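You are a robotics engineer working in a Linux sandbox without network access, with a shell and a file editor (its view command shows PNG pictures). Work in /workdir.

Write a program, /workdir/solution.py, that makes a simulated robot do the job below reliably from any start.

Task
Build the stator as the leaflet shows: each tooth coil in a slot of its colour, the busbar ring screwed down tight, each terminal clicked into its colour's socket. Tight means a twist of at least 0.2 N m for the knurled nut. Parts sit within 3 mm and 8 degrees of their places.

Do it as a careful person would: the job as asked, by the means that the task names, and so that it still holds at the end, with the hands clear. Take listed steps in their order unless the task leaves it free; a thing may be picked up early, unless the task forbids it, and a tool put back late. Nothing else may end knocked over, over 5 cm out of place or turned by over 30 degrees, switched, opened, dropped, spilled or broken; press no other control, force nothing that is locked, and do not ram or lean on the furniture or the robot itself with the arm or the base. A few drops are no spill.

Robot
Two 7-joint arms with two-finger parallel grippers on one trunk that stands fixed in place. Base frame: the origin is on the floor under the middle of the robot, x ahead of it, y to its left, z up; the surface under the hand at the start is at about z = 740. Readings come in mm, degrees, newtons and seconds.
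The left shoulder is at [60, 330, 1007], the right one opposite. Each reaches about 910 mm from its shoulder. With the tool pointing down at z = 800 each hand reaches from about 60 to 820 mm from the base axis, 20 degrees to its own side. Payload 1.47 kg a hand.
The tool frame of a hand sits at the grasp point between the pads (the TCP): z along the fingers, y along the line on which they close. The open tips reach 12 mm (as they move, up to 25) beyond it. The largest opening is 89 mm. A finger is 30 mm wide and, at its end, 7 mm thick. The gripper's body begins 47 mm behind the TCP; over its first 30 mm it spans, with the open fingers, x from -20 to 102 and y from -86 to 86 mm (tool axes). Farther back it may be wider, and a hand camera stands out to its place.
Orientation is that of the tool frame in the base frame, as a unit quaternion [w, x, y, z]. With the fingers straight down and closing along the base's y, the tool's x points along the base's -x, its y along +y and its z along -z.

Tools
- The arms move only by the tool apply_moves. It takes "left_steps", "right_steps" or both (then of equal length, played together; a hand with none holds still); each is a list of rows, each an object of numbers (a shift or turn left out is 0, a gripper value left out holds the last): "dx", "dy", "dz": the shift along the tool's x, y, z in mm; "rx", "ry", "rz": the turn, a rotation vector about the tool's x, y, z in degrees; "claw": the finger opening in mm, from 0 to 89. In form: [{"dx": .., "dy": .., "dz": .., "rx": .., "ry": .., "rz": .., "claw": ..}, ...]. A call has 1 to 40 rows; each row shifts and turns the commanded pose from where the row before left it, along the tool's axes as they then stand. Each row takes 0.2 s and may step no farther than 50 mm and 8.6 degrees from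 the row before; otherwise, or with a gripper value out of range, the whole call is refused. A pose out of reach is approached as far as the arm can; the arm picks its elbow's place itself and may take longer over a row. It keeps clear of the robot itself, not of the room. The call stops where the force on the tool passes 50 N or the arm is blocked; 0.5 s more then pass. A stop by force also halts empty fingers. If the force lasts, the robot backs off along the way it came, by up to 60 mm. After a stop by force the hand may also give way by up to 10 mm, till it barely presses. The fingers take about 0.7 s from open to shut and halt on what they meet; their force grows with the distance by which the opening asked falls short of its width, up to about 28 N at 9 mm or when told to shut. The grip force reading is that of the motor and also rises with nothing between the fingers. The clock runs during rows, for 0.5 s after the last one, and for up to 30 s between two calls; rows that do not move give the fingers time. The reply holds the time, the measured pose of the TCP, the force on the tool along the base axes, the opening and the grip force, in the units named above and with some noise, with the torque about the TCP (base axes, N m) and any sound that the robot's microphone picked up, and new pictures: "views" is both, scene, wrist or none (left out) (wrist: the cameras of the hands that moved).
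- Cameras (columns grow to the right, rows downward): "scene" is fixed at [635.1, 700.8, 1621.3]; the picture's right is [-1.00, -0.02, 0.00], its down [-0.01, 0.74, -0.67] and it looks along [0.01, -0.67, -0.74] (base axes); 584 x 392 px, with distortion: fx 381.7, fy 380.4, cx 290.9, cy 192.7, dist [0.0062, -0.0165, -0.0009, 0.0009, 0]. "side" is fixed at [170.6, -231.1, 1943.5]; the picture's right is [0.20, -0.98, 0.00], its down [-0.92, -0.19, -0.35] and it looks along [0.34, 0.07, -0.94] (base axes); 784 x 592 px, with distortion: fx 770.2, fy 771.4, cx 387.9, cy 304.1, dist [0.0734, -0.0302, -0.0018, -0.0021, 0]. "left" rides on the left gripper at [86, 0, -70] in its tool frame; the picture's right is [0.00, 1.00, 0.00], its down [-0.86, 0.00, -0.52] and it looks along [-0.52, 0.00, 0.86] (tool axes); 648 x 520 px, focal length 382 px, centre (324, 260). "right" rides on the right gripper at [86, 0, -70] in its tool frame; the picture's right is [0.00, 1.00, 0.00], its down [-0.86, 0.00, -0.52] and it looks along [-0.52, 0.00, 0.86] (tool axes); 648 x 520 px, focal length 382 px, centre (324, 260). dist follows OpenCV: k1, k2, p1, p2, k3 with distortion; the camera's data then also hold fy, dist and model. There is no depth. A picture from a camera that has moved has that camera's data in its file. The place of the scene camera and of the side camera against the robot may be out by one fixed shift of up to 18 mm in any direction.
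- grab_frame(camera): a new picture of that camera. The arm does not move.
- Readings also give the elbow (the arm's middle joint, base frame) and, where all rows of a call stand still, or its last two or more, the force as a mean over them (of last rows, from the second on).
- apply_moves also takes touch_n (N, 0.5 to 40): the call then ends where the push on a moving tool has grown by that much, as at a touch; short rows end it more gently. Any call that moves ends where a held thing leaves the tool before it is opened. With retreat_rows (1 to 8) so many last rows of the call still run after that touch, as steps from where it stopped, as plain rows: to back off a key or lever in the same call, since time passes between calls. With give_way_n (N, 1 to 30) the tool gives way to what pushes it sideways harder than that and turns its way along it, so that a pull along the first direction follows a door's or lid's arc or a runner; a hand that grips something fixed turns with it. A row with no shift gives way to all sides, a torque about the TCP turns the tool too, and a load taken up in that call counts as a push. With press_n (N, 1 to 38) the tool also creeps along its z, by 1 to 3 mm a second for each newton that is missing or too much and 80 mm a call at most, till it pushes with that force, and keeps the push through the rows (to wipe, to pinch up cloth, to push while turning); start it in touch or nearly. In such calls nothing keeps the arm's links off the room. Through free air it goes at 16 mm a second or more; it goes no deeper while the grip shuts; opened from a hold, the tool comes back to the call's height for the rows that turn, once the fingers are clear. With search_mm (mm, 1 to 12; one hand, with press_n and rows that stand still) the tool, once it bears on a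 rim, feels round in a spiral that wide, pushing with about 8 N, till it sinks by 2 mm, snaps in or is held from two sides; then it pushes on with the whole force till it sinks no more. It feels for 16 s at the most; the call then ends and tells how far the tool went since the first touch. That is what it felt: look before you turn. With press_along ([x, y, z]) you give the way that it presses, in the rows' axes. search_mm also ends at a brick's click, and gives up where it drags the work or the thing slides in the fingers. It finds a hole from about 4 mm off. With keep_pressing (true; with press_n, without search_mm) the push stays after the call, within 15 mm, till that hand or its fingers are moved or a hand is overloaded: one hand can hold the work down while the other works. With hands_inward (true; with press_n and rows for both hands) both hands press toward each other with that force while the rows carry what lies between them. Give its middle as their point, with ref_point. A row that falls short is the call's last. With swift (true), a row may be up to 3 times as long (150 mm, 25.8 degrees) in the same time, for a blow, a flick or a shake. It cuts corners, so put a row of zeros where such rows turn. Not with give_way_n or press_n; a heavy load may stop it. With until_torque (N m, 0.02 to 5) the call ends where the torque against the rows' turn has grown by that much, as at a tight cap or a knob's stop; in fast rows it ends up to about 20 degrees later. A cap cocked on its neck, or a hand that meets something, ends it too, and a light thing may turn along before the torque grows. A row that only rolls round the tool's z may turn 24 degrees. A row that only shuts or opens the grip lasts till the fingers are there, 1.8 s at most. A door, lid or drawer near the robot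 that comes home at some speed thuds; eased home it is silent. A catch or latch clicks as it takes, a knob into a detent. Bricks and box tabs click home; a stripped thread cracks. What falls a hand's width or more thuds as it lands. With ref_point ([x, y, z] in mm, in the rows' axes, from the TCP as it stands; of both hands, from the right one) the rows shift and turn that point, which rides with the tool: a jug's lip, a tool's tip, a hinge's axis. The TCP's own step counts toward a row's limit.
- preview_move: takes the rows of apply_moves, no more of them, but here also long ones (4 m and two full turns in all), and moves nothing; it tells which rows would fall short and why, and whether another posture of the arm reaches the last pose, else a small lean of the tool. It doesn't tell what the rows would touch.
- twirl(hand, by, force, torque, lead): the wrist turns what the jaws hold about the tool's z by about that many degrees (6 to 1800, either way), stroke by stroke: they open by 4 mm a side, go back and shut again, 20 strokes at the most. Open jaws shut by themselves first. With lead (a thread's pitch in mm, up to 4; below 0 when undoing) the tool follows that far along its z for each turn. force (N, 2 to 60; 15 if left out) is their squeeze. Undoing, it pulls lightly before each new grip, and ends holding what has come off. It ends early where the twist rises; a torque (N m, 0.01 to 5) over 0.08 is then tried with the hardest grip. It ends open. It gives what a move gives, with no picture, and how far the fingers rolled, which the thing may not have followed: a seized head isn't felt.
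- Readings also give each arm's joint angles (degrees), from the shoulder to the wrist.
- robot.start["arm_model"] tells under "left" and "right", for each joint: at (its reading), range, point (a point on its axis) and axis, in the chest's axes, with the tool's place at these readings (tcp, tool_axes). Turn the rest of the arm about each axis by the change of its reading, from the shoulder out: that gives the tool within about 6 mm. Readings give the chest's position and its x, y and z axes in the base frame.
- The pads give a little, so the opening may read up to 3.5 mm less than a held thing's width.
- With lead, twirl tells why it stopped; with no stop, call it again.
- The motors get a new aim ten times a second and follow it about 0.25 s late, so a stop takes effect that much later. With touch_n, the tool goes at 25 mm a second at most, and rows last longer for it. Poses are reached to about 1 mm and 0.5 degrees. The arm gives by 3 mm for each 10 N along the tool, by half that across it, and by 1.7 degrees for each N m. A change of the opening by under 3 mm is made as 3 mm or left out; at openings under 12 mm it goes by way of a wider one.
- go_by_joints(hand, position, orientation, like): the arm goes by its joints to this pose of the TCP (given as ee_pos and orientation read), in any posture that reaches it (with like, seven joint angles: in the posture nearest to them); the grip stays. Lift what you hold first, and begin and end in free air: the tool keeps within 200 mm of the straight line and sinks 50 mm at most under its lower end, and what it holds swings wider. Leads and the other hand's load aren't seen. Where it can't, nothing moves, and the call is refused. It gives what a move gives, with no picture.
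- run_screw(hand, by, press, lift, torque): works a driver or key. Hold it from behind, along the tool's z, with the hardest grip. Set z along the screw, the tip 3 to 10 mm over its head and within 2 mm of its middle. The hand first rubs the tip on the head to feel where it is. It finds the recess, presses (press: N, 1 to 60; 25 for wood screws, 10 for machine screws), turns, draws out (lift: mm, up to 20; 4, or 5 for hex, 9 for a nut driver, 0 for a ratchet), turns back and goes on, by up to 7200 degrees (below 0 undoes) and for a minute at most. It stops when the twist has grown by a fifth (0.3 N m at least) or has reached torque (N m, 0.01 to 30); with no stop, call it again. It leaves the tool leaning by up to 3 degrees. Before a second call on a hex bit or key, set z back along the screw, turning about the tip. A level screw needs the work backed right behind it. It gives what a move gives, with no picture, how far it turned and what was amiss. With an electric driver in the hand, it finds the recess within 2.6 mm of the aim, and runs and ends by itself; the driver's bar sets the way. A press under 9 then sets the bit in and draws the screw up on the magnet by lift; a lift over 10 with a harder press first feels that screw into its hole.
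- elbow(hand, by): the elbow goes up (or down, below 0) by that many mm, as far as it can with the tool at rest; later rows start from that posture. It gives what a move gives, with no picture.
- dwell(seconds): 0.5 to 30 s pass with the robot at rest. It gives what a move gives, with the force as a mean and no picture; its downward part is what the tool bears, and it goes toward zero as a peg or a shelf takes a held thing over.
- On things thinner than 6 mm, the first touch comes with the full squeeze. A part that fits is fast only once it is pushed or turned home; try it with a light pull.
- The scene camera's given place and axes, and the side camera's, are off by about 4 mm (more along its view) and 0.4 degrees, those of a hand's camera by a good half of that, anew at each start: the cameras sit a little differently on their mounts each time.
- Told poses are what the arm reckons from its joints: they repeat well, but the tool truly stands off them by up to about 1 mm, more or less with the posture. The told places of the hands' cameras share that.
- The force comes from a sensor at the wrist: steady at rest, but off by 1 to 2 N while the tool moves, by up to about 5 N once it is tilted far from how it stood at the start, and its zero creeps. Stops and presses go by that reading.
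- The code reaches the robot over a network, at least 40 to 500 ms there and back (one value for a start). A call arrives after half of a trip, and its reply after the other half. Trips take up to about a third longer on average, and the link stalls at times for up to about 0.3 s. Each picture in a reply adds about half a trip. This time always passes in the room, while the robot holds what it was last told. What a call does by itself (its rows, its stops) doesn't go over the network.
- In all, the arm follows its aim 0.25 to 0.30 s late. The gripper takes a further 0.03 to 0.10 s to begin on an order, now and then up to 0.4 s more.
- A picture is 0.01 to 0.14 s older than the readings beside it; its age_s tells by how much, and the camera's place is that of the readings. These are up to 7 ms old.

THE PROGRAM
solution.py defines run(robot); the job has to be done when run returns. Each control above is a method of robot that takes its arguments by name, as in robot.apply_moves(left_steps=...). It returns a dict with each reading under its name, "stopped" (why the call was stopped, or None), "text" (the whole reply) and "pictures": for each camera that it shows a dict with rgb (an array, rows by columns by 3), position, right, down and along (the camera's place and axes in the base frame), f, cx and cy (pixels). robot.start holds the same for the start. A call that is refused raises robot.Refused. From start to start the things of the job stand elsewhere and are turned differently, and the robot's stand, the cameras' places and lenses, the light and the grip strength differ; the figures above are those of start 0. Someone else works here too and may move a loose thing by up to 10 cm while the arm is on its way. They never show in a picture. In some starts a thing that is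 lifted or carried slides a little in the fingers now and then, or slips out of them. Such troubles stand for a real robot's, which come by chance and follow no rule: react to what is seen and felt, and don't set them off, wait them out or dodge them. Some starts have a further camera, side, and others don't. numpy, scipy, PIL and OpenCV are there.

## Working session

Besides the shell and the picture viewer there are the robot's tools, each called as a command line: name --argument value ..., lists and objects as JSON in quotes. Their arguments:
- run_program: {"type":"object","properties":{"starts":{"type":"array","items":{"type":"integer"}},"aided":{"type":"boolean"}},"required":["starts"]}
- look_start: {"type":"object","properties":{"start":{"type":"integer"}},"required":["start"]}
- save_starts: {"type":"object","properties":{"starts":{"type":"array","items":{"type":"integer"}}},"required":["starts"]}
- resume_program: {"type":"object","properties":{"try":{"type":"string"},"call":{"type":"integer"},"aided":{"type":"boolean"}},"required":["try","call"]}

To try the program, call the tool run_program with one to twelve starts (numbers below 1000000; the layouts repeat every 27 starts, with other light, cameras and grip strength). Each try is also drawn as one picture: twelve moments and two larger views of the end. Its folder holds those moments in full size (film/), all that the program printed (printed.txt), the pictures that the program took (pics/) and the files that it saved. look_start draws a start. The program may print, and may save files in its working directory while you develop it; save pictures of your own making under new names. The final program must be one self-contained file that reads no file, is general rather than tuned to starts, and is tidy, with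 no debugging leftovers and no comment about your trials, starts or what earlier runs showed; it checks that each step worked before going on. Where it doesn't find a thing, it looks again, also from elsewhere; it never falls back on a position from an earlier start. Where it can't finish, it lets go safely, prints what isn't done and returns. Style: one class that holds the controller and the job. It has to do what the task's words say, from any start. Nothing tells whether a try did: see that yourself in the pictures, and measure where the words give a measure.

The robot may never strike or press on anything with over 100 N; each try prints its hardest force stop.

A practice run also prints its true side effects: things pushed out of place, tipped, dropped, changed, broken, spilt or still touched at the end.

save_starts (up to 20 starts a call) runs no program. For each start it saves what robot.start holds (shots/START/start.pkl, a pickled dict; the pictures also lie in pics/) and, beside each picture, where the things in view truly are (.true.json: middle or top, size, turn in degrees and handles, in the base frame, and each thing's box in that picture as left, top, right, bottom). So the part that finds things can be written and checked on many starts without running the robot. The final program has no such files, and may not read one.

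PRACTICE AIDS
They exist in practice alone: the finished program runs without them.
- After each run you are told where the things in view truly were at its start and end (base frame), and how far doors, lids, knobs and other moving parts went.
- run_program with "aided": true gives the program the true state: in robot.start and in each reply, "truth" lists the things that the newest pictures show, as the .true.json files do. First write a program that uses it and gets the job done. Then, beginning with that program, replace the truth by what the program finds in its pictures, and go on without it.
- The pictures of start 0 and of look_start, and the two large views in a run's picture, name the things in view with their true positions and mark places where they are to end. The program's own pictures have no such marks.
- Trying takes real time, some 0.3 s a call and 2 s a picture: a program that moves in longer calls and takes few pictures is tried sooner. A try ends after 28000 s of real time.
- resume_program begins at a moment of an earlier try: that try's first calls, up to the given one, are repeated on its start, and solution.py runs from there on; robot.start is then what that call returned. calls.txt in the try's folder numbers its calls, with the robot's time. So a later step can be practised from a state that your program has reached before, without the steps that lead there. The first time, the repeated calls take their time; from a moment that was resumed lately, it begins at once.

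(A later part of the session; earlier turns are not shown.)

```bash
cd /workdir && cat src/10_arm.py src/20_move.py
```

```text
    def __init__(self, robot):
        self.robot, self.reply = robot, robot.start
        self.troubles = (RuntimeError, robot.Refused)
        self.arms = {hand: self.read_arm(hand) for hand in HANDS}
        self.table = NOMINAL_TABLE
        self.housing = None
        self.slot_colours = []
        self.furniture = []     # outlines of the leaflet and the terminal holder
        self.parts = []         # the loose parts, as last seen
        self.places = []        # where each part belongs, in the leaflet's order
        self.failures = []      # the tool poses of grips that came to nothing
        self.sounds = ""        # what the microphone has picked up lately

    # ------------------------------------------------------------------ the arms' geometry

    def read_arm(self, hand):
        start = self.robot.start
        model, picture = start["arm_model"][hand], start["pictures"][hand]
        chest, tcp, camera = shift(*start["chest position"]), shift(*model["tcp"]), np.eye(4)
        for pose, axes in ((chest, start["chest axes"]), (tcp, model["tool_axes"]),
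                           (camera, [picture["right"], picture["down"], picture["along"]])):
            pose[:3, :3] = Rotation.from_matrix(np.array(axes).T).as_matrix()
        axes = np.array(model["axis"]) @ chest[:3, :3].T
        points, aim = apply(chest, model["point"]), self.measured(hand)
        unmount = np.eye(4)
        unmount[:3, :3] = camera[:3, :3].T @ (chest @ tcp)[:3, :3]
        return Record(at=np.array(model["at"]), limits=np.array(model["range"]), points=points,
                      axes=axes / np.linalg.norm(axes, axis=1)[:, None], tcp=chest @ tcp,
                      shoulder=points[0], side=np.sign(points[0, 1]), aim=aim, unmount=unmount,
                      lens=shift(*camera[:3, :3].T @ (picture["position"] - aim[:3, 3])),
                      housing=None, load=None, parked=False)

    def forward(self, hand, joints):
        """For rows of joint angles: the tool's poses, and a point on each joint's axis and that axis."""
        arm = self.arms[hand]
        poses, points, axes = np.tile(np.eye(4), (len(joints), 1, 1)), [], []
        for point, axis, change in zip(arm.points, arm.axes, np.radians(joints - arm.at).T):
            points.append(poses[:, :3, :3] @ point + poses[:, :3, 3])
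            axes.append(poses[:, :3, :3] @ axis)
            step = np.tile(np.eye(4), (len(joints), 1, 1))
            step[:, :3, :3] = Rotation.from_rotvec(change[:, None] * axis).as_matrix()
            step[:, :3, 3] = point - step[:, :3, :3] @ point
            poses = poses @ step
        return poses @ arm.tcp, np.stack(points, 1), np.stack(axes, 1)

    def inverse(self, hand, poses, like=None):
        """Elbow-up joint angles for these poses, and a cost for each: infinite where out of reach."""
        arm = self.arms[hand]
        if like is None:
            wrists = poses[:, :3, 3] - 247 * poses[:, :3, 2] - arm.shoulder
            joints = np.tile([0.0, 15, 0, 100, 0, 65, 0], (len(poses), 1))
            joints[:, 0] = heading(wrists.T) * arm.axes[0, 2]
            now, _, axes = self.forward(hand, joints)
            offsets = Rotation.from_matrix(now[:, :3, :3].transpose(0, 2, 1) @ poses[:, :3, :3]).as_quat()
            sense = np.sign(axes[0, 6] @ now[0, :3, 2])
            joints[:, 6] = sense * np.degrees(2 * np.arctan2(offsets[:, 2], offsets[:, 3]))
        else:
            joints = np.array(like, float)
            joints[:, 2] = 0
        moving = [0, 1, 3, 4, 5, 6]
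        for _ in range(16):
            now, points, axes = self.forward(hand, joints)
            spin = Rotation.from_matrix(poses[:, :3, :3] @ now[:, :3, :3].transpose(0, 2, 1)).as_rotvec()
            error = np.c_[poses[:, :3, 3] - now[:, :3, 3], 200 * spin]
            slopes = np.concatenate([np.cross(axes, now[:, None, :3, 3] - points), 200 * axes], 2)[:, moving]
            step = np.degrees(np.linalg.solve(slopes @ slopes.transpose(0, 2, 1) + 30 * np.eye(6),
                                              slopes @ error[..., None])[..., 0])
            joints[:, moving] += step * np.minimum(1, 20 / (np.abs(step).max(1, keepdims=True) + 1e-9))
        if like is None:
            joints[:, 6] = (joints[:, 6] + 180) % 360 - 180
        spare = np.minimum(joints - arm.limits[:, 0], arm.limits[:, 1] - joints).min(1)
        slack = ARM_REACH - np.linalg.norm(points[:, 5] - arm.shoulder, axis=1)
        reached = ((np.linalg.norm(error, axis=1) < 0.5) & (spare > 6) & (slack > 0) & (joints[:, 5] > 12)
                   & (joints[:, 1] > -60) & (np.abs(joints[:, 4]) < 110) & (points[:, 5:, 0].min(1) > 200))
        cost = (np.maximum(0, 1 - spare / 25) + np.maximum(0, 1 - slack / 20)
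                + np.maximum(0, 1 - joints[:, 5] / 35) + np.abs(joints[:, 6]) / 400)
        return joints, np.where(reached, cost, np.inf)

    @staticmethod
    def fingertip(opening):
        """How far the fingertips reach past the tool's grasp point."""
        return np.sqrt(55.0 ** 2 - (opening / 2 - 8.93) ** 2) - 30.04

    def finger_points(self, *openings):
        """Points on the fingers' edges in the tool's frame, at each of these openings."""
        return np.array([(x, side * (opening / 2 + y), self.fingertip(opening) - back)
                         for opening in openings for side in (1, -1) for y, back, span in (
                             (0, 0, 5), (7, 0, 5), (12.5, 8, 5), (0, 9, 2), (7, 9, 2), (0, 18, 2),
                             (12.5, 18, 3), (0, 28, 2), (12.5, 28, 3))
                         for x in np.linspace(-15, 15, span)])

    def hand_balls(self, *openings):
        """Balls (x, y, z, radius) in the tool's frame that together cover the hand and its camera."""
        half = max(openings) / 2
        balls = [(0, side * y, z, radius) for side in (1, -1) for y, z, radius in (
            (half + 12, -22, 17), (half + 20, -42, 18), (34, -66, 24), (20, -110, 38))]
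        balls += [(0, 0, -70, 25), (-41, 0, -90, 20), (-41, 0, -110, 20), (50, 0, -76, 20),
                  (84, 0, -72, 25), (0, 0, -160, 52), (0, 0, -205, 52), (0, 0, -250, 55)]
        fingers = self.finger_points(*openings)
        return np.vstack([np.c_[fingers, np.zeros(len(fingers))], balls])

    # ------------------------------------------------------------------ what is in the way

    @staticmethod
    def block(pose, half_x, half_y, radius, top):
        """An obstacle that stands on the table: a rectangle round a pose, grown by a radius."""
        return [pose[0, 3], pose[1, 3], np.radians(heading(pose[:3, 0])), half_x, half_y, radius, top]

    def outline(self, part, margin=3.0):
        top = self.corners(part)[:, 2].max() + margin / 3
        if part.kind == "ring":
            return [self.block(part.pose, 0, 0, 58 + margin, top),
                    self.block(part.pose @ shift(5), 95, 0, 13 + margin, top),
                    self.block(part.pose @ shift(0, 68), 46, 18, margin, top)]
        points = self.corners(part)[:, :2].astype(np.float32)
        centre, (length, width), yaw = cv2.minAreaRect(points)
        if self.is_round(part.kind, part.pose):
            return [self.block(shift(*centre), 0, 0, length / 2 + margin, top)]
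        return [self.block(shift(*centre) @ turn(z=yaw), length / 2, width / 2, margin, top)]

    def fixture(self, finished=False):
        """The outlines of the housing, its plate first, and of what is fitted so far or in the end."""
        housing, level = self.housing, self.table
        rows = [self.block(housing @ shift(0, -4), 104, 121, 2, level + PLATE_TOP),
                self.block(housing, 102, 10, 3, level + 22),
                self.block(housing, 0, 0, 80, level + RIM_TOP + 1),
                self.block(housing, 0, 0, 57, level + POST_TOP)]
        for stud in STUDS:
            rows += [self.block(housing @ shift(*stud), 0, 0, 11, level + POST_TOP),
                     self.block(housing @ shift(*stud), 0, 0, 6, level + STUD_TOP + 2)]
        for place in self.places:
            if (finished or place.filled) and place.kind != "coil":
                rows += self.outline(Record(kind=place.kind, pose=housing @ place.pose), 1.0)
        return rows

    def obstacles(self, without=None, finished=False):
        rows = self.furniture + (self.fixture(finished) if self.housing is not None else [])
        return rows + [row for part in self.parts if part is not without for row in self.outline(part)]

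    @staticmethod
    def gaps(rows, points):
        """How far each point lies beside each obstacle (below zero: within it), and how far over it."""
        x, y, yaw, half_x, half_y, radius, top = np.array(rows, float).reshape(-1, 7).T
        east, north = points[..., :1] - x, points[..., 1:2] - y
        along = np.abs(east * np.cos(yaw) + north * np.sin(yaw)) - half_x
        across = np.abs(north * np.cos(yaw) - east * np.sin(yaw)) - half_y
        beside = np.hypot(np.maximum(along, 0), np.maximum(across, 0)) + np.minimum(np.maximum(along, across), 0)
        return beside - radius, points[..., 2:] - top

    def clearance(self, poses, balls, rows, floor):
        """For each tool pose, the least room that these balls keep from the obstacles and a floor."""
        centres = np.einsum("nij,bj->nbi", poses[:, :3, :3], balls[:, :3]) + poses[:, None, :3, 3]
        beside, above = self.gaps(rows, centres)
        room = np.where((beside > 0) & (above > 0), np.hypot(beside, above), np.maximum(beside, above))
        return (np.minimum(room.min(2, initial=np.inf), centres[..., 2] - floor) - balls[:, 3]).min(1)

    def lack_of_room(self, poses, balls, rows):
        """By how much each tool pose is too low for these balls to pass the obstacles and the table."""
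        centres = np.einsum("nij,bj->nbi", poses[:, :3, :3], balls[:, :3]) + poses[:, None, :3, 3]
        beside, above = self.gaps(rows, centres)
        radii = balls[:, 3] + CARRY_MARGIN
        squares = radii[:, None] ** 2 - np.maximum(beside, 0) ** 2
        lacks = np.where(squares > 0, np.sqrt(np.abs(squares)) - above, -np.inf).max(2)
        return np.maximum(lacks, self.table + radii - centres[..., 2]).max(1)

    def plate_gap(self, point):
        return self.gaps(self.fixture()[:1], point)[0][0]

    def is_open_ground(self, point):
        """Whether a point lies on the bench or the plate, off the housing and the furniture."""
        rows = self.furniture + self.fixture()[2:3]
        return (abs(point[1] - self.housing[1, 3]) < 645 and 170 < point[0] < 1000
                and self.gaps(rows, point)[0].min() > -3)

    # ------------------------------------------------------------------ moving

    def measured(self, hand):
        pose = shift(*self.reply[hand + "_ee_pos"])
        pose[:3, :3] = Rotation.from_quat(np.roll(self.reply[hand + "_orientation"], -1)).as_matrix()
        return pose

    def opening(self, hand):
        return self.reply[hand + "_grip_width"]

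    def take_reply(self, hand, reply):
        """Keeps a reply, and tells whether the call ran to its end."""
        self.reply, self.arms[hand].parked = reply, False
        self.sounds += str(reply.get("heard") or "")
        return not reply["stopped"]

    def check_load(self, hand):
        arm = self.arms[hand]
        if arm.load and (self.opening(hand) < 3 or "left the tool" in (self.reply["stopped"] or "")):
            kind, arm.load = arm.load.kind, None
            raise RuntimeError(f"the {kind} slipped out of the fingers")

    def play(self, hand, rows, **options):
        return self.take_reply(hand, self.robot.apply_moves(**{hand + "_steps": rows}, **options))

    @staticmethod
    def rows_between(start, goal, step):
        """The rows that lead straight from one tool pose to another."""
        way = goal[:3, 3] - start[:3, 3]
        spin = Rotation.from_matrix(start[:3, :3].T @ goal[:3, :3]).as_rotvec(degrees=True)
        count = int(min(MOST_ROWS, max(1, np.ceil(np.linalg.norm(way) / step), np.ceil(np.linalg.norm(spin) / 7))))
        return [dict(zip(("dx", "dy", "dz", "rx", "ry", "rz"), map(float, np.r_[
            (start @ turn(*spin * index / count))[:3, :3].T @ way, spin] / count))) for index in range(count)]

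    def line(self, hand, goal, step=30.0, claw=None, touch=None):
        """Moves the tool straight to a pose. With touch, tells whether it got there without one."""
        arm = self.arms[hand]
        start, way = arm.aim, goal[:3, 3] - arm.aim[:3, 3]
        rows = self.rows_between(start, goal, step)
        if claw is not None:
            rows[0]["claw"] = float(claw)
        arrived = self.play(hand, rows, **({"touch_n": touch} if touch else {}))
        if arrived:
            arm.aim = goal
        elif "on the row's line" in self.reply["stopped"]:
            share = (self.measured(hand)[:3, 3] - start[:3, 3]) @ way / (way @ way + 1e-9)
            arm.aim = shift(*way * (share - 1)) @ goal
        else:
            arm.aim = self.measured(hand)
        self.check_load(hand)
        if not arrived and not touch:
            raise RuntimeError(f"the {hand} hand was stopped on its way")
        return arrived

    def rise(self, hand, height, **options):
        return self.line(hand, shift(z=height) @ self.arms[hand].aim, **options)

    def lower(self, hand, goal, touch=4.0, step=4.0):
        """Goes gently to a pose till something is felt; returns by how much the tool ends over it."""
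        self.line(hand, goal, step=step, touch=touch)
        return self.measured(hand)[2, 3] - goal[2, 3]

    def hold_still(self, hand, row, **options):
        if not self.play(hand, [row], **options):
            self.arms[hand].aim = self.measured(hand)
        self.check_load(hand)

    def set_claw(self, hand, opening):
        self.hold_still(hand, {"claw": float(min(opening, WIDE_OPEN))})

    def carried_balls(self, hand):
        """Balls in the tool's frame that cover the hand and what it holds."""
        balls, load = self.hand_balls(self.opening(hand)), self.arms[hand].load
        if load:
            points = (RING_COVER if load.kind == "ring"
                      else self.corners(Record(kind=load.kind, pose=np.eye(4)))[::3])
            balls = np.vstack([balls, np.c_[apply(np.linalg.inv(load.grip), points), np.zeros(len(points))]])
        return balls

    def rise_clear(self, hand):
        """Lifts the hand, with whatever it holds, to the clear height."""
        height = -self.clearance(self.arms[hand].aim[None], self.carried_balls(hand), [], self.table + CLEAR_HEIGHT)[0]
        if height > 1:
            self.rise(hand, height)

    def route(self, hand, start, end, depth=3):
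        """Postures that lead from one to another with the hand kept at the clear height."""
        path = np.linspace(start, end, 13)
        poses = self.forward(hand, path)[0]
        room = self.clearance(poses, self.carried_balls(hand), self.furniture, self.table + CLEAR_HEIGHT)
        lack = max(0, min(room[0], room[-1], 0) - room.min())
        if depth == 0 or lack < 3 and np.abs(end - start).max() < 100:
            return [end]
        joints, cost = self.inverse(hand, (shift(z=lack + 10) @ poses[6])[None], path[6:7])
        middle = joints[0] if np.isfinite(cost[0]) else path[6] - (0, 3 + lack / 8, 0, 0, 0, 0, 0)
        return self.route(hand, start, middle, depth - 1) + self.route(hand, middle, end, depth - 1)

    def swing(self, hand, joints, depth=2):
        """Goes to a posture by the joints, in halves where the whole way is refused."""
        arm = self.arms[hand]
        pose = self.forward(hand, joints[None])[0][0]
        try:
            arrived = self.take_reply(hand, self.robot.go_by_joints(
                hand=hand, position=pose[:3, 3].tolist(), like=joints.tolist(),
                orientation=np.roll(Rotation.from_matrix(pose[:3, :3]).as_quat(), 1).tolist()))
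        except self.robot.Refused:
            if depth == 0:
                raise
            self.swing(hand, (joints + self.reply[hand + "_joint angles"]) / 2, depth - 1)
            return self.swing(hand, joints, depth - 1)
        arm.aim = pose if arrived else self.measured(hand)
        self.check_load(hand)
        if not arrived:
            raise RuntimeError(f"the {hand} arm was stopped on its way")

    def reaches(self, hand, *poses):
        return np.isfinite(self.inverse(hand, np.array(poses))[1]).all()

    def travel(self, hand, goal):
        """Brings the hand through free air to a pose at the clear height or over it."""
        joints, cost = self.inverse(hand, goal[None])
        if np.isinf(cost[0]):
            raise RuntimeError(f"a pose is out of the {hand} arm's reach")
        self.rise_clear(hand)
        for posture in self.route(hand, np.array(self.reply[hand + "_joint angles"]), joints[0]):
            self.swing(hand, posture)

    def low_way(self, hand, goal):
        """Poses that lead from where the hand is to over a goal. They climb as late and sink as
        soon as what stands on the way allows."""
        arm = self.arms[hand]
        start = self.inverse(hand, arm.aim[None], [self.reply[hand + "_joint angles"]])[0][0]
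        end = self.inverse(hand, shift(z=40) @ goal[None])[0][0]
        poses = self.forward(hand, np.linspace(start, end, 9))[0]
        count = max(np.linalg.norm(np.diff(poses[:, :2, 3], axis=0), axis=1).max() / CARRY_STEP,
                    max(map(angle_between, poses, poses[1:])) / 6) * 8
        path = np.linspace(start, end, int(count) + 2)
        poses = self.forward(hand, path)[0]
        poses[0], poses[-1] = arm.aim, goal
        heights = poses[:, 2, 3] + self.lack_of_room(poses, self.carried_balls(hand), self.obstacles())
        heights[[0, -1]] = np.maximum(heights[[0, -1]], poses[[0, -1], 2, 3])
        heights = maximum_filter1d(heights, 3)
        poses[:, 2, 3] = np.minimum(np.maximum.accumulate(heights), np.maximum.accumulate(heights[::-1])[::-1])
        return poses

    def carry(self, hand, goal):
        """Brings the held part over a tool pose, slowly and low: if it slips, it does not go far."""
        arm = self.arms[hand]
        way = [arm.aim, *self.low_way(hand, goal)]
        rows = [row for start, end in zip(way, way[1:]) for row in self.rows_between(start, end, 1.2 * CARRY_STEP)]
        for first in range(0, len(rows), MOST_ROWS):
            if not self.play(hand, rows[first:first + MOST_ROWS]):
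                arm.aim = self.measured(hand)
                self.check_load(hand)
                raise RuntimeError(f"the {hand} hand was stopped on its way")
        arm.aim = way[-1]
        self.check_load(hand)

    def park(self, hand):
        arm = self.arms[hand]
        if not arm.parked:
            self.travel(hand, tool(arm.shoulder + (320, 230 * arm.side, 80), 35 * arm.side))
            arm.parked = True

    def work_with(self, hand):
        """Takes the other arm out of the way."""
        self.park(HANDS[1 - HANDS.index(hand)])
```

```bash
cd /workdir && cat src/30_see.py
```

```text
    # ------------------------------------------------------------------ pictures

    def view_from(self, hand, reply):
        """The hand camera's picture in a reply, with how strongly each pixel has each tint."""
        picture = reply["pictures"][hand]
        rgb = cv2.GaussianBlur(picture["rgb"].astype(np.float32), (0, 0), 0.7)
        sample = rgb[::4, ::4].reshape(-1, 3)
        bright = sample.max(1)
        grey = sample[(bright > 60) & (bright < 240) & (np.ptp(sample, axis=1) < 0.25 * bright)]
        if len(grey) > 500:
            rgb /= np.median(grey / grey.mean(1, keepdims=True), 0)
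        hue = (cv2.cvtColor(rgb, cv2.COLOR_RGB2HSV)[..., 0] + 60) % 360 - 60
        saturation = np.ptp(rgb, axis=2) / (rgb.max(2) + 8)
        tints = {name: np.clip(np.minimum(hue - low, high - hue) / 4 + 0.5, 0, 1)
                 * np.clip(2 * saturation / usual - 0.5, 0, 1)
                 for name, (low, high, usual) in TINTS.items()}
        told = shift(*reply[hand + "_ee_pos"])
        told[:3, :3] = Rotation.from_matrix(
            np.array([picture["right"], picture["down"], picture["along"]]).T).as_matrix()
        view = Record(hand=hand, rgb=rgb, hue=hue, tints=tints, told=told, focal=picture["f"],
                      centre=np.array([picture["cx"], picture["cy"]]) - 0.5,
                      pose=told @ self.arms[hand].lens)
        view.tool = told @ self.arms[hand].unmount
        view.clear = self.clear_area(view, reply[hand + "_grip_width"])
        view.cores = [cv2.erode((tints[name] > 0.5).astype(np.uint8), np.ones((3, 3))) for name in BODY_TINTS]
        view.owner = np.argmin([cv2.distanceTransform(1 - core, cv2.DIST_L2, 3) for core in view.cores], 0)
        view.coloured = sum(tints.values()) > 0.5
        return view

    def clear_area(self, view, opening):
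        """The part of a picture that is off its border and not hidden by the fingers."""
        clear = np.zeros(view.hue.shape, np.uint8)
        clear[2:-2, 2:-2] = 1
        for side, profile in itertools.product((1, -1), (((-1, 1), (8, 1), (14, -8), (14, -38), (-1, -38)),
                                                         ((5, -38), (20, -38), (40, -65), (5, -65)))):
            corners = [(x, side * (opening / 2 + y), self.fingertip(opening) + z) for x in (-16, 16) for y, z in profile]
            outline = self.project(view, apply(view.tool, corners))
            cv2.fillConvexPoly(clear, cv2.convexHull(outline.astype(np.int32)), 0)
        return clear.astype(bool)

    @staticmethod
    def project(view, points, pose=None):
        pose = view.pose if pose is None else pose
        local = (points - pose[:3, 3]) @ pose[:3, :3]
        return local[..., :2] / np.maximum(local[..., 2:], 1) * view.focal + view.centre

    @staticmethod
    def unproject(view, pixels, height):
        """Where the rays through these pixels meet the level plane at this height."""
        pixels = np.atleast_2d(pixels)
        rays = np.c_[(pixels - view.centre) / view.focal, np.ones(len(pixels))] @ view.pose[:3, :3].T
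        eye = view.pose[:3, 3]
        return eye + rays * ((height - eye[2]) / np.minimum(rays[:, 2], -0.05))[:, None]

    def in_sight(self, view, points):
        columns, rows = np.round(self.project(view, points)).astype(int).T
        height, width = view.clear.shape
        return view.clear[np.clip(rows, 0, height - 1), np.clip(columns, 0, width - 1)]

    @staticmethod
    def blobs(view, mask, least=12):
        """The connected areas of a mask that are wholly in sight."""
        count, labels, stats, centres = cv2.connectedComponentsWithStats(mask.astype(np.uint8))
        cut = set(np.unique(labels[~view.clear]))
        return [Record(labels=labels, label=label, box=stats[label, :4], area=stats[label, 4],
                       pixel=centres[label])
                for label in range(1, count) if stats[label, 4] >= least and label not in cut]

    def spots(self, view, height, diameter):
        """Round coloured marks of this size, taken to lie level at this height."""
        found = []
        for colour in COLOURS:
            for blob in self.blobs(view, view.tints[colour] > 0.5):
                point, right, below = self.unproject(view, blob.pixel + [(0, 0), (1, 0), (0, 1)], height)
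                size = np.sqrt(blob.area * np.linalg.norm(np.cross(right - point, below - point)) * 4 / np.pi)
                if 0.75 < size / diameter < 1.35:
                    found.append(Record(colour=colour, pixel=blob.pixel, point=point))
        return found

    # ------------------------------------------------------------------ fitting shapes to pictures

    @staticmethod
    def tints_of(part):
        return {"ring": COLOURS, "nut": ("brass",)}.get(part.kind, (part.colour, "copper"))

    @staticmethod
    def is_round(kind, pose):
        """Whether the part looks alike from all sides as it stands."""
        return kind in ("nut", "terminal") and abs(pose[2, 2]) > 0.9

    @staticmethod
    def middle(part):
        return apply(part.pose, SHAPES[part.kind].middle)

    @staticmethod
    def corners(part):
        return apply(part.pose, np.vstack([piece.corners for piece in SHAPES[part.kind].pieces]))

    def silhouette(self, view, points):
        outline = cv2.convexHull(self.project(view, points).astype(np.int32))
        return cv2.fillConvexPoly(np.zeros(view.hue.shape, np.uint8), outline, 1) > 0

    def window(self, view, part, pixels, margin, own=None):
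        """A box round these pixels, with the part's tints as they show there and each one's weight.
        Copper fades at a slant, so it counts for less where little of it shows. With a mask of the
        part's own area, what is coloured outside it has no weight."""
        limit = np.array(view.hue.shape[::-1])
        left, top = np.clip(pixels.min(0) - margin, 0, limit - 2).astype(int)
        right, bottom = np.clip(pixels.max(0) + margin, (left + 2, top + 2), limit).astype(int)
        area = np.s_[top:bottom, left:right]
        own = True if own is None else own[area]
        shown, weight = np.zeros((2, bottom - top, right - left, 3), np.float32)
        for layer, name in enumerate(self.tints_of(part)):
            shown[..., layer] = view.tints[name][area] * own
            weight[..., layer] = view.clear[area] & (own | ~view.coloured[area])
            if name == "copper":
                weight[..., layer] *= np.clip(2 * shown[..., layer].sum() / (shown.sum() + 1e-6), 0.3, 0.8)
        return Record(view=view, corner=np.array([left, top]), shown=shown * weight, weight=weight)

    def paint(self, window, kind, pose, fine):
        """The inks of a part at this pose in a window, with this many dots to a pixel's side."""
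        eye = apply(np.linalg.inv(pose), window.view.pose[:3, 3])

        def far_first(first, second):
            for axis in (2, 0):
                if first.high[axis] <= second.low[axis]:
                    return -1 if eye[axis] > second.low[axis] else 1
                if second.high[axis] <= first.low[axis]:
                    return 1 if eye[axis] > first.low[axis] else -1
            return 0

        height, width, _ = window.shown.shape
        canvas = np.zeros((round(height * fine), round(width * fine), 3), np.uint8)
        for piece in sorted(SHAPES[kind].pieces, key=cmp_to_key(far_first)):
            pixels = (self.project(window.view, apply(pose, piece.corners)) - window.corner + 0.5) * fine - 0.5
            outline = cv2.convexHull(np.round(np.clip(pixels, -9999, 9999) * 16).astype(np.int32))
            cv2.fillConvexPoly(canvas, outline, piece.ink, cv2.LINE_8, 4)
        return canvas

    def draw(self, window, kind, pose):
        """The tints that a part at this pose would show in a window."""
        return resized(self.paint(window, kind, pose, 3), window.shown.shape) * window.weight / 255

    def match(self, window, kind, pose):
        """The share of the drawn and the shown tints that agree."""
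        drawn = self.draw(window, kind, pose)
        return float(np.minimum(drawn, window.shown).sum() / (np.maximum(drawn, window.shown).sum() + 1e-6))

    def fit(self, window, part, free=(0, 1, 5), axes=np.eye(4)):
        """Moves a part till its drawing matches the picture, and returns how well it then does.
        free picks from the three shifts and the three turns along the given axes."""
        frame = axes.copy()
        frame[:3, 3] = self.middle(part)
        local = np.linalg.inv(frame) @ part.pose
        pixel = np.linalg.norm(frame[:3, 3] - window.view.pose[:3, 3]) / window.view.focal
        lever = 0.7 * SHAPES[part.kind].radius

        def pose_at(values):
            change = np.zeros(6)
            change[list(free)] = values * pixel
            return frame @ shift(*change[:3]) @ turn(*np.degrees(change[3:] / lever)) @ local

        def drawn(values, blur):
            return cv2.GaussianBlur(self.draw(window, part.kind, pose_at(values)), (0, 0), blur).ravel()

        values, unit = np.zeros(len(free)), np.eye(len(free))
        for blur in (2.0, 1.0):
            wanted = cv2.GaussianBlur(window.shown, (0, 0), blur).ravel()
            for _ in range(5):
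                slopes = np.array([drawn(values + step, blur) - drawn(values - step, blur)
                                   for step in unit * 0.5 * blur]) / blur
                step = np.linalg.solve(slopes @ slopes.T + 0.02 * unit, slopes @ (wanted - drawn(values, blur)))
                values += np.clip(step, -2 * blur, 2 * blur)
                if np.abs(step).max() < 0.1 * blur:
                    break
        part.pose = pose_at(values)
        return self.match(window, part.kind, part.pose)

    def guesses(self, view, mask, sort, rests, level):
        """A sort of part in each of these rests and turned every way, slid over a mask: the best few."""
        shape, pixel = SHAPES[sort.kind], np.argwhere(mask).mean(0)[::-1]
        reach = shape.reach * view.focal / np.linalg.norm(self.unproject(view, pixel, level + 15) - view.pose[:3, 3])
        window = self.window(view, sort, pixel[None], 1.8 * reach + 4, grown(mask))
        scale = min(1, 20 / reach)
        size, slide = np.round(np.array(window.shown.shape[:2]) * scale).astype(int), int(0.9 * reach * scale)
        shown, weight = (np.pad(resized(layers, size), [(slide, slide)] * 2 + [(0, 0)])
                         for layers in (window.shown, window.weight))
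        found = []
        for rest in rests:
            middle = apply(rest, shape.middle)
            point = self.unproject(view, pixel, level + middle[2])[0]
            for yaw in [0] if self.is_round(sort.kind, rest) else range(0, 360, 20):
                pose = shift(*point) @ turn(z=yaw) @ shift(*-middle) @ rest
                inks = resized(self.paint(window, sort.kind, pose, 2 * scale), size).astype(np.float32) / 255
                hit, drawn = (cv2.matchTemplate(layers, inks, cv2.TM_CCORR) for layers in (shown, weight))
                scores = hit / (np.maximum(drawn, 0.6 * drawn.max()) + shown.sum() - hit + 1e-6)
                _, score, _, offset = cv2.minMaxLoc(scores)
                moved = self.unproject(view, pixel + (np.array(offset) - slide) / scale, point[2])[0]
                found.append(Record(**vars(sort), pose=shift(*moved - point) @ pose, level=level, score=score))
        distinct = []
        for guess in sorted(found, key=lambda guess: -guess.score):
            if len(distinct) < 5 and all(angle_between(guess.pose, other.pose) > 35 for other in distinct):
                distinct.append(guess)
        return distinct

    def refine(self, view, mask, part):
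        """Fits a guessed part to a mask and to whatever else of its tints it covers, and scores it."""
        tinted = sum(view.tints[name] for name in self.tints_of(part)) > 0.5
        own = grown(mask | tinted & self.silhouette(view, self.corners(part)))
        pixels = np.vstack([np.argwhere(mask)[:, ::-1], self.project(view, self.corners(part))])
        window = self.window(view, part, pixels, 6 + np.ptp(pixels, axis=0).max() / 10, own)
        part.score = self.fit(window, part, (0, 1) if self.is_round(part.kind, part.pose) else (0, 1, 5))
        part.score -= (~self.in_sight(view, self.corners(part))).mean()
        if part.kind == "nut" and not self.face_agrees(view, part):
            part.score -= 0.2

    def explain(self, view, mask, sorts, level):
        """The part that a mask shows at this level, or None. Unusual rests are tried where the usual fail."""
        best = None
        for rests, handicap in ((slice(0, 1), 0.0), (slice(1, None), 0.04)):
            guesses = [guess for sort in sorts
                       for guess in self.guesses(view, mask, sort, SHAPES[sort.kind].rests[rests], level)]
            least = max(0.22, 0.75 * max(guess.score for guess in guesses), best.score - 0.3 if best else 0)
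            for guess in filter(lambda guess: guess.score > least, guesses):
                self.refine(view, mask, guess)
                guess.score -= handicap
                if guess.score > (best.score if best else 0.3):
                    best = guess
            if best and best.score > 0.8:
                break
        return best

    def face_agrees(self, view, nut):
        """Whether the picture shows the face that a nut would turn to it: a hole in either one, the
        collar's edge in the lower one alone. Of a nut seen edge on, the outline tells enough."""
        ray = (view.pose[:3, 3] - self.middle(nut)) @ nut.pose[:3, :3]
        if abs(ray[2]) < 0.45 * np.linalg.norm(ray):
            return True

        def levels(inner, outer):
            rounds = [np.c_[circle(radius), np.full(24, NUT_HEIGHT * (ray[2] > 0))]
                      for radius in np.linspace(inner, outer, 13)]
            columns, rows = np.moveaxis(self.project(view, apply(nut.pose, rounds)), 2, 0)
            return map_coordinates(view.rgb.mean(2), [rows, columns], order=1)

        band = levels(6.5, 9.5)
        collar = np.percentile(np.ptp(band, axis=0), 75) > 0.12 * np.median(band)
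        hole = np.median(levels(0, 2)) < 0.75 * np.median(levels(4.5, 6))
        return collar == (ray[2] < 0) and (hole or not self.is_round("nut", nut.pose))

    def find_ring(self, view, level):
        """The ring, from two or three of its socket discs and the copper bars beside them, or None."""
        bars = np.vstack([np.c_[circle(radius), np.full(24, RING_HEIGHT)] for radius in range(38, 56, 2)])
        for first, second in itertools.combinations(self.spots(view, level + RING_HEIGHT, 21.7), 2):
            places = [(COLOURS.index(disc.colour) - 1) * SOCKET_SPACING for disc in (first, second)]
            span = second.point - first.point
            if first.colour == second.colour or abs(np.linalg.norm(span) / (places[1] - places[0]) - 1) > 0.09:
                continue
            pose = shift(*first.point) @ turn(z=heading(span)) @ shift(-places[0], -SOCKET_OFFSET, -RING_HEIGHT)
            points = apply(pose, bars)
            columns, rows = np.round(self.project(view, points[self.in_sight(view, points)])).astype(int).T
            if len(rows) < 40 or view.tints["copper"][rows, columns].mean() > 0.08:
                ring = Record(kind="ring", colour=None, pose=pose, level=level)
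                ring.score = self.fit(self.window(view, ring, self.project(view, self.corners(ring)), 6), ring)
                if ring.score > 0.6 and (len(rows) >= 40 or ring.score > 0.85):
                    return ring
        return None

    def shows_fixture(self, view, pixel):
        """Whether the ray through a pixel meets the housing's top, a fitted part or the leaflet."""
        ray = np.vstack([self.unproject(view, pixel, self.table + height) for height in range(60, 200, 6)])
        beside, above = self.gaps(self.furniture + self.fixture(), ray)
        return ((beside < 0) & (above < 0)).any()

    def identify(self, view, mask, colour):
        """The loose part of this body colour that a mask shows, on the table or on the plate; or None."""
        own = mask & (view.cores[COLOURS.index(colour)] > 0)
        if own.sum() < max(15, 0.06 * mask.sum()):
            return None
        sorts = [Record(kind=kind, colour=colour) for kind in ("coil", "terminal")]
        if colour == "yellow":
            hue = np.median(view.hue[own])
            sorts = sorts * int(hue > 41) + [Record(kind="nut", colour=None)] * int(hue < 47)
        pixel = np.argwhere(mask).mean(0)[::-1]
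        levels = {self.plate_gap(self.unproject(view, pixel, self.table + height)[0]) < 0 for height in (12, 45)}
        readings = [self.explain(view, mask, sorts, self.table + PLATE_TOP * on_plate) for on_plate in levels]
        return max((part for part in readings if part and self.is_open_ground(self.middle(part))), default=None,
                   key=lambda part: part.score + ((self.plate_gap(self.middle(part)) < -2) == (part.level > self.table)))

    def parts_in(self, view, mask, colour):
        """The parts that a mask shows: one, or two that touch in the picture."""
        whole = self.identify(view, mask, colour)
        if whole and whole.score < 0.72:
            left = mask & ~grown(self.silhouette(view, self.corners(whole)))
            piece = max(self.blobs(view, left, max(60, 0.08 * mask.sum())), key=lambda blob: blob.area, default=None)
            second = piece and self.identify(view, piece.labels == piece.label, colour)
            first = second and self.identify(view, mask & ~grown(self.silhouette(view, self.corners(second))), colour)
            if first and min(first.score, second.score) > max(0.55, whole.score) and not self.overlap(first, second):
                return [first, second]
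        return [whole] if whole and whole.score > 0.45 else []

    def overlap(self, part, other):
        return self.gaps(self.outline(part), self.middle(other))[0].min() < 3

    def find_parts(self, view, near=None, within=np.inf):
        """The loose parts that a picture shows, or those of them that lie near a point."""
        ring = self.find_ring(view, self.table)
        found = [ring] if ring and self.is_open_ground(self.middle(ring)) else []
        for index, colour in enumerate(COLOURS):
            tint = view.tints[BODY_TINTS[index]] + view.tints["copper"] * (view.owner == index)
            for blob in self.blobs(view, cv2.morphologyEx(tint, cv2.MORPH_CLOSE, np.ones((3, 3))) > 0.5, 60):
                low, high = (self.unproject(view, blob.pixel, self.table + height)[0] for height in (12, 45))
                if not (self.shows_fixture(view, blob.pixel)
                        or not (self.is_open_ground(low) or self.is_open_ground(high))
                        or near is not None and np.linalg.norm((low - near)[:2]) > within
                        or ring and self.gaps(self.outline(ring), low)[0].min() < 0):
                    found += self.parts_in(view, blob.labels == blob.label, colour)
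        return found
```

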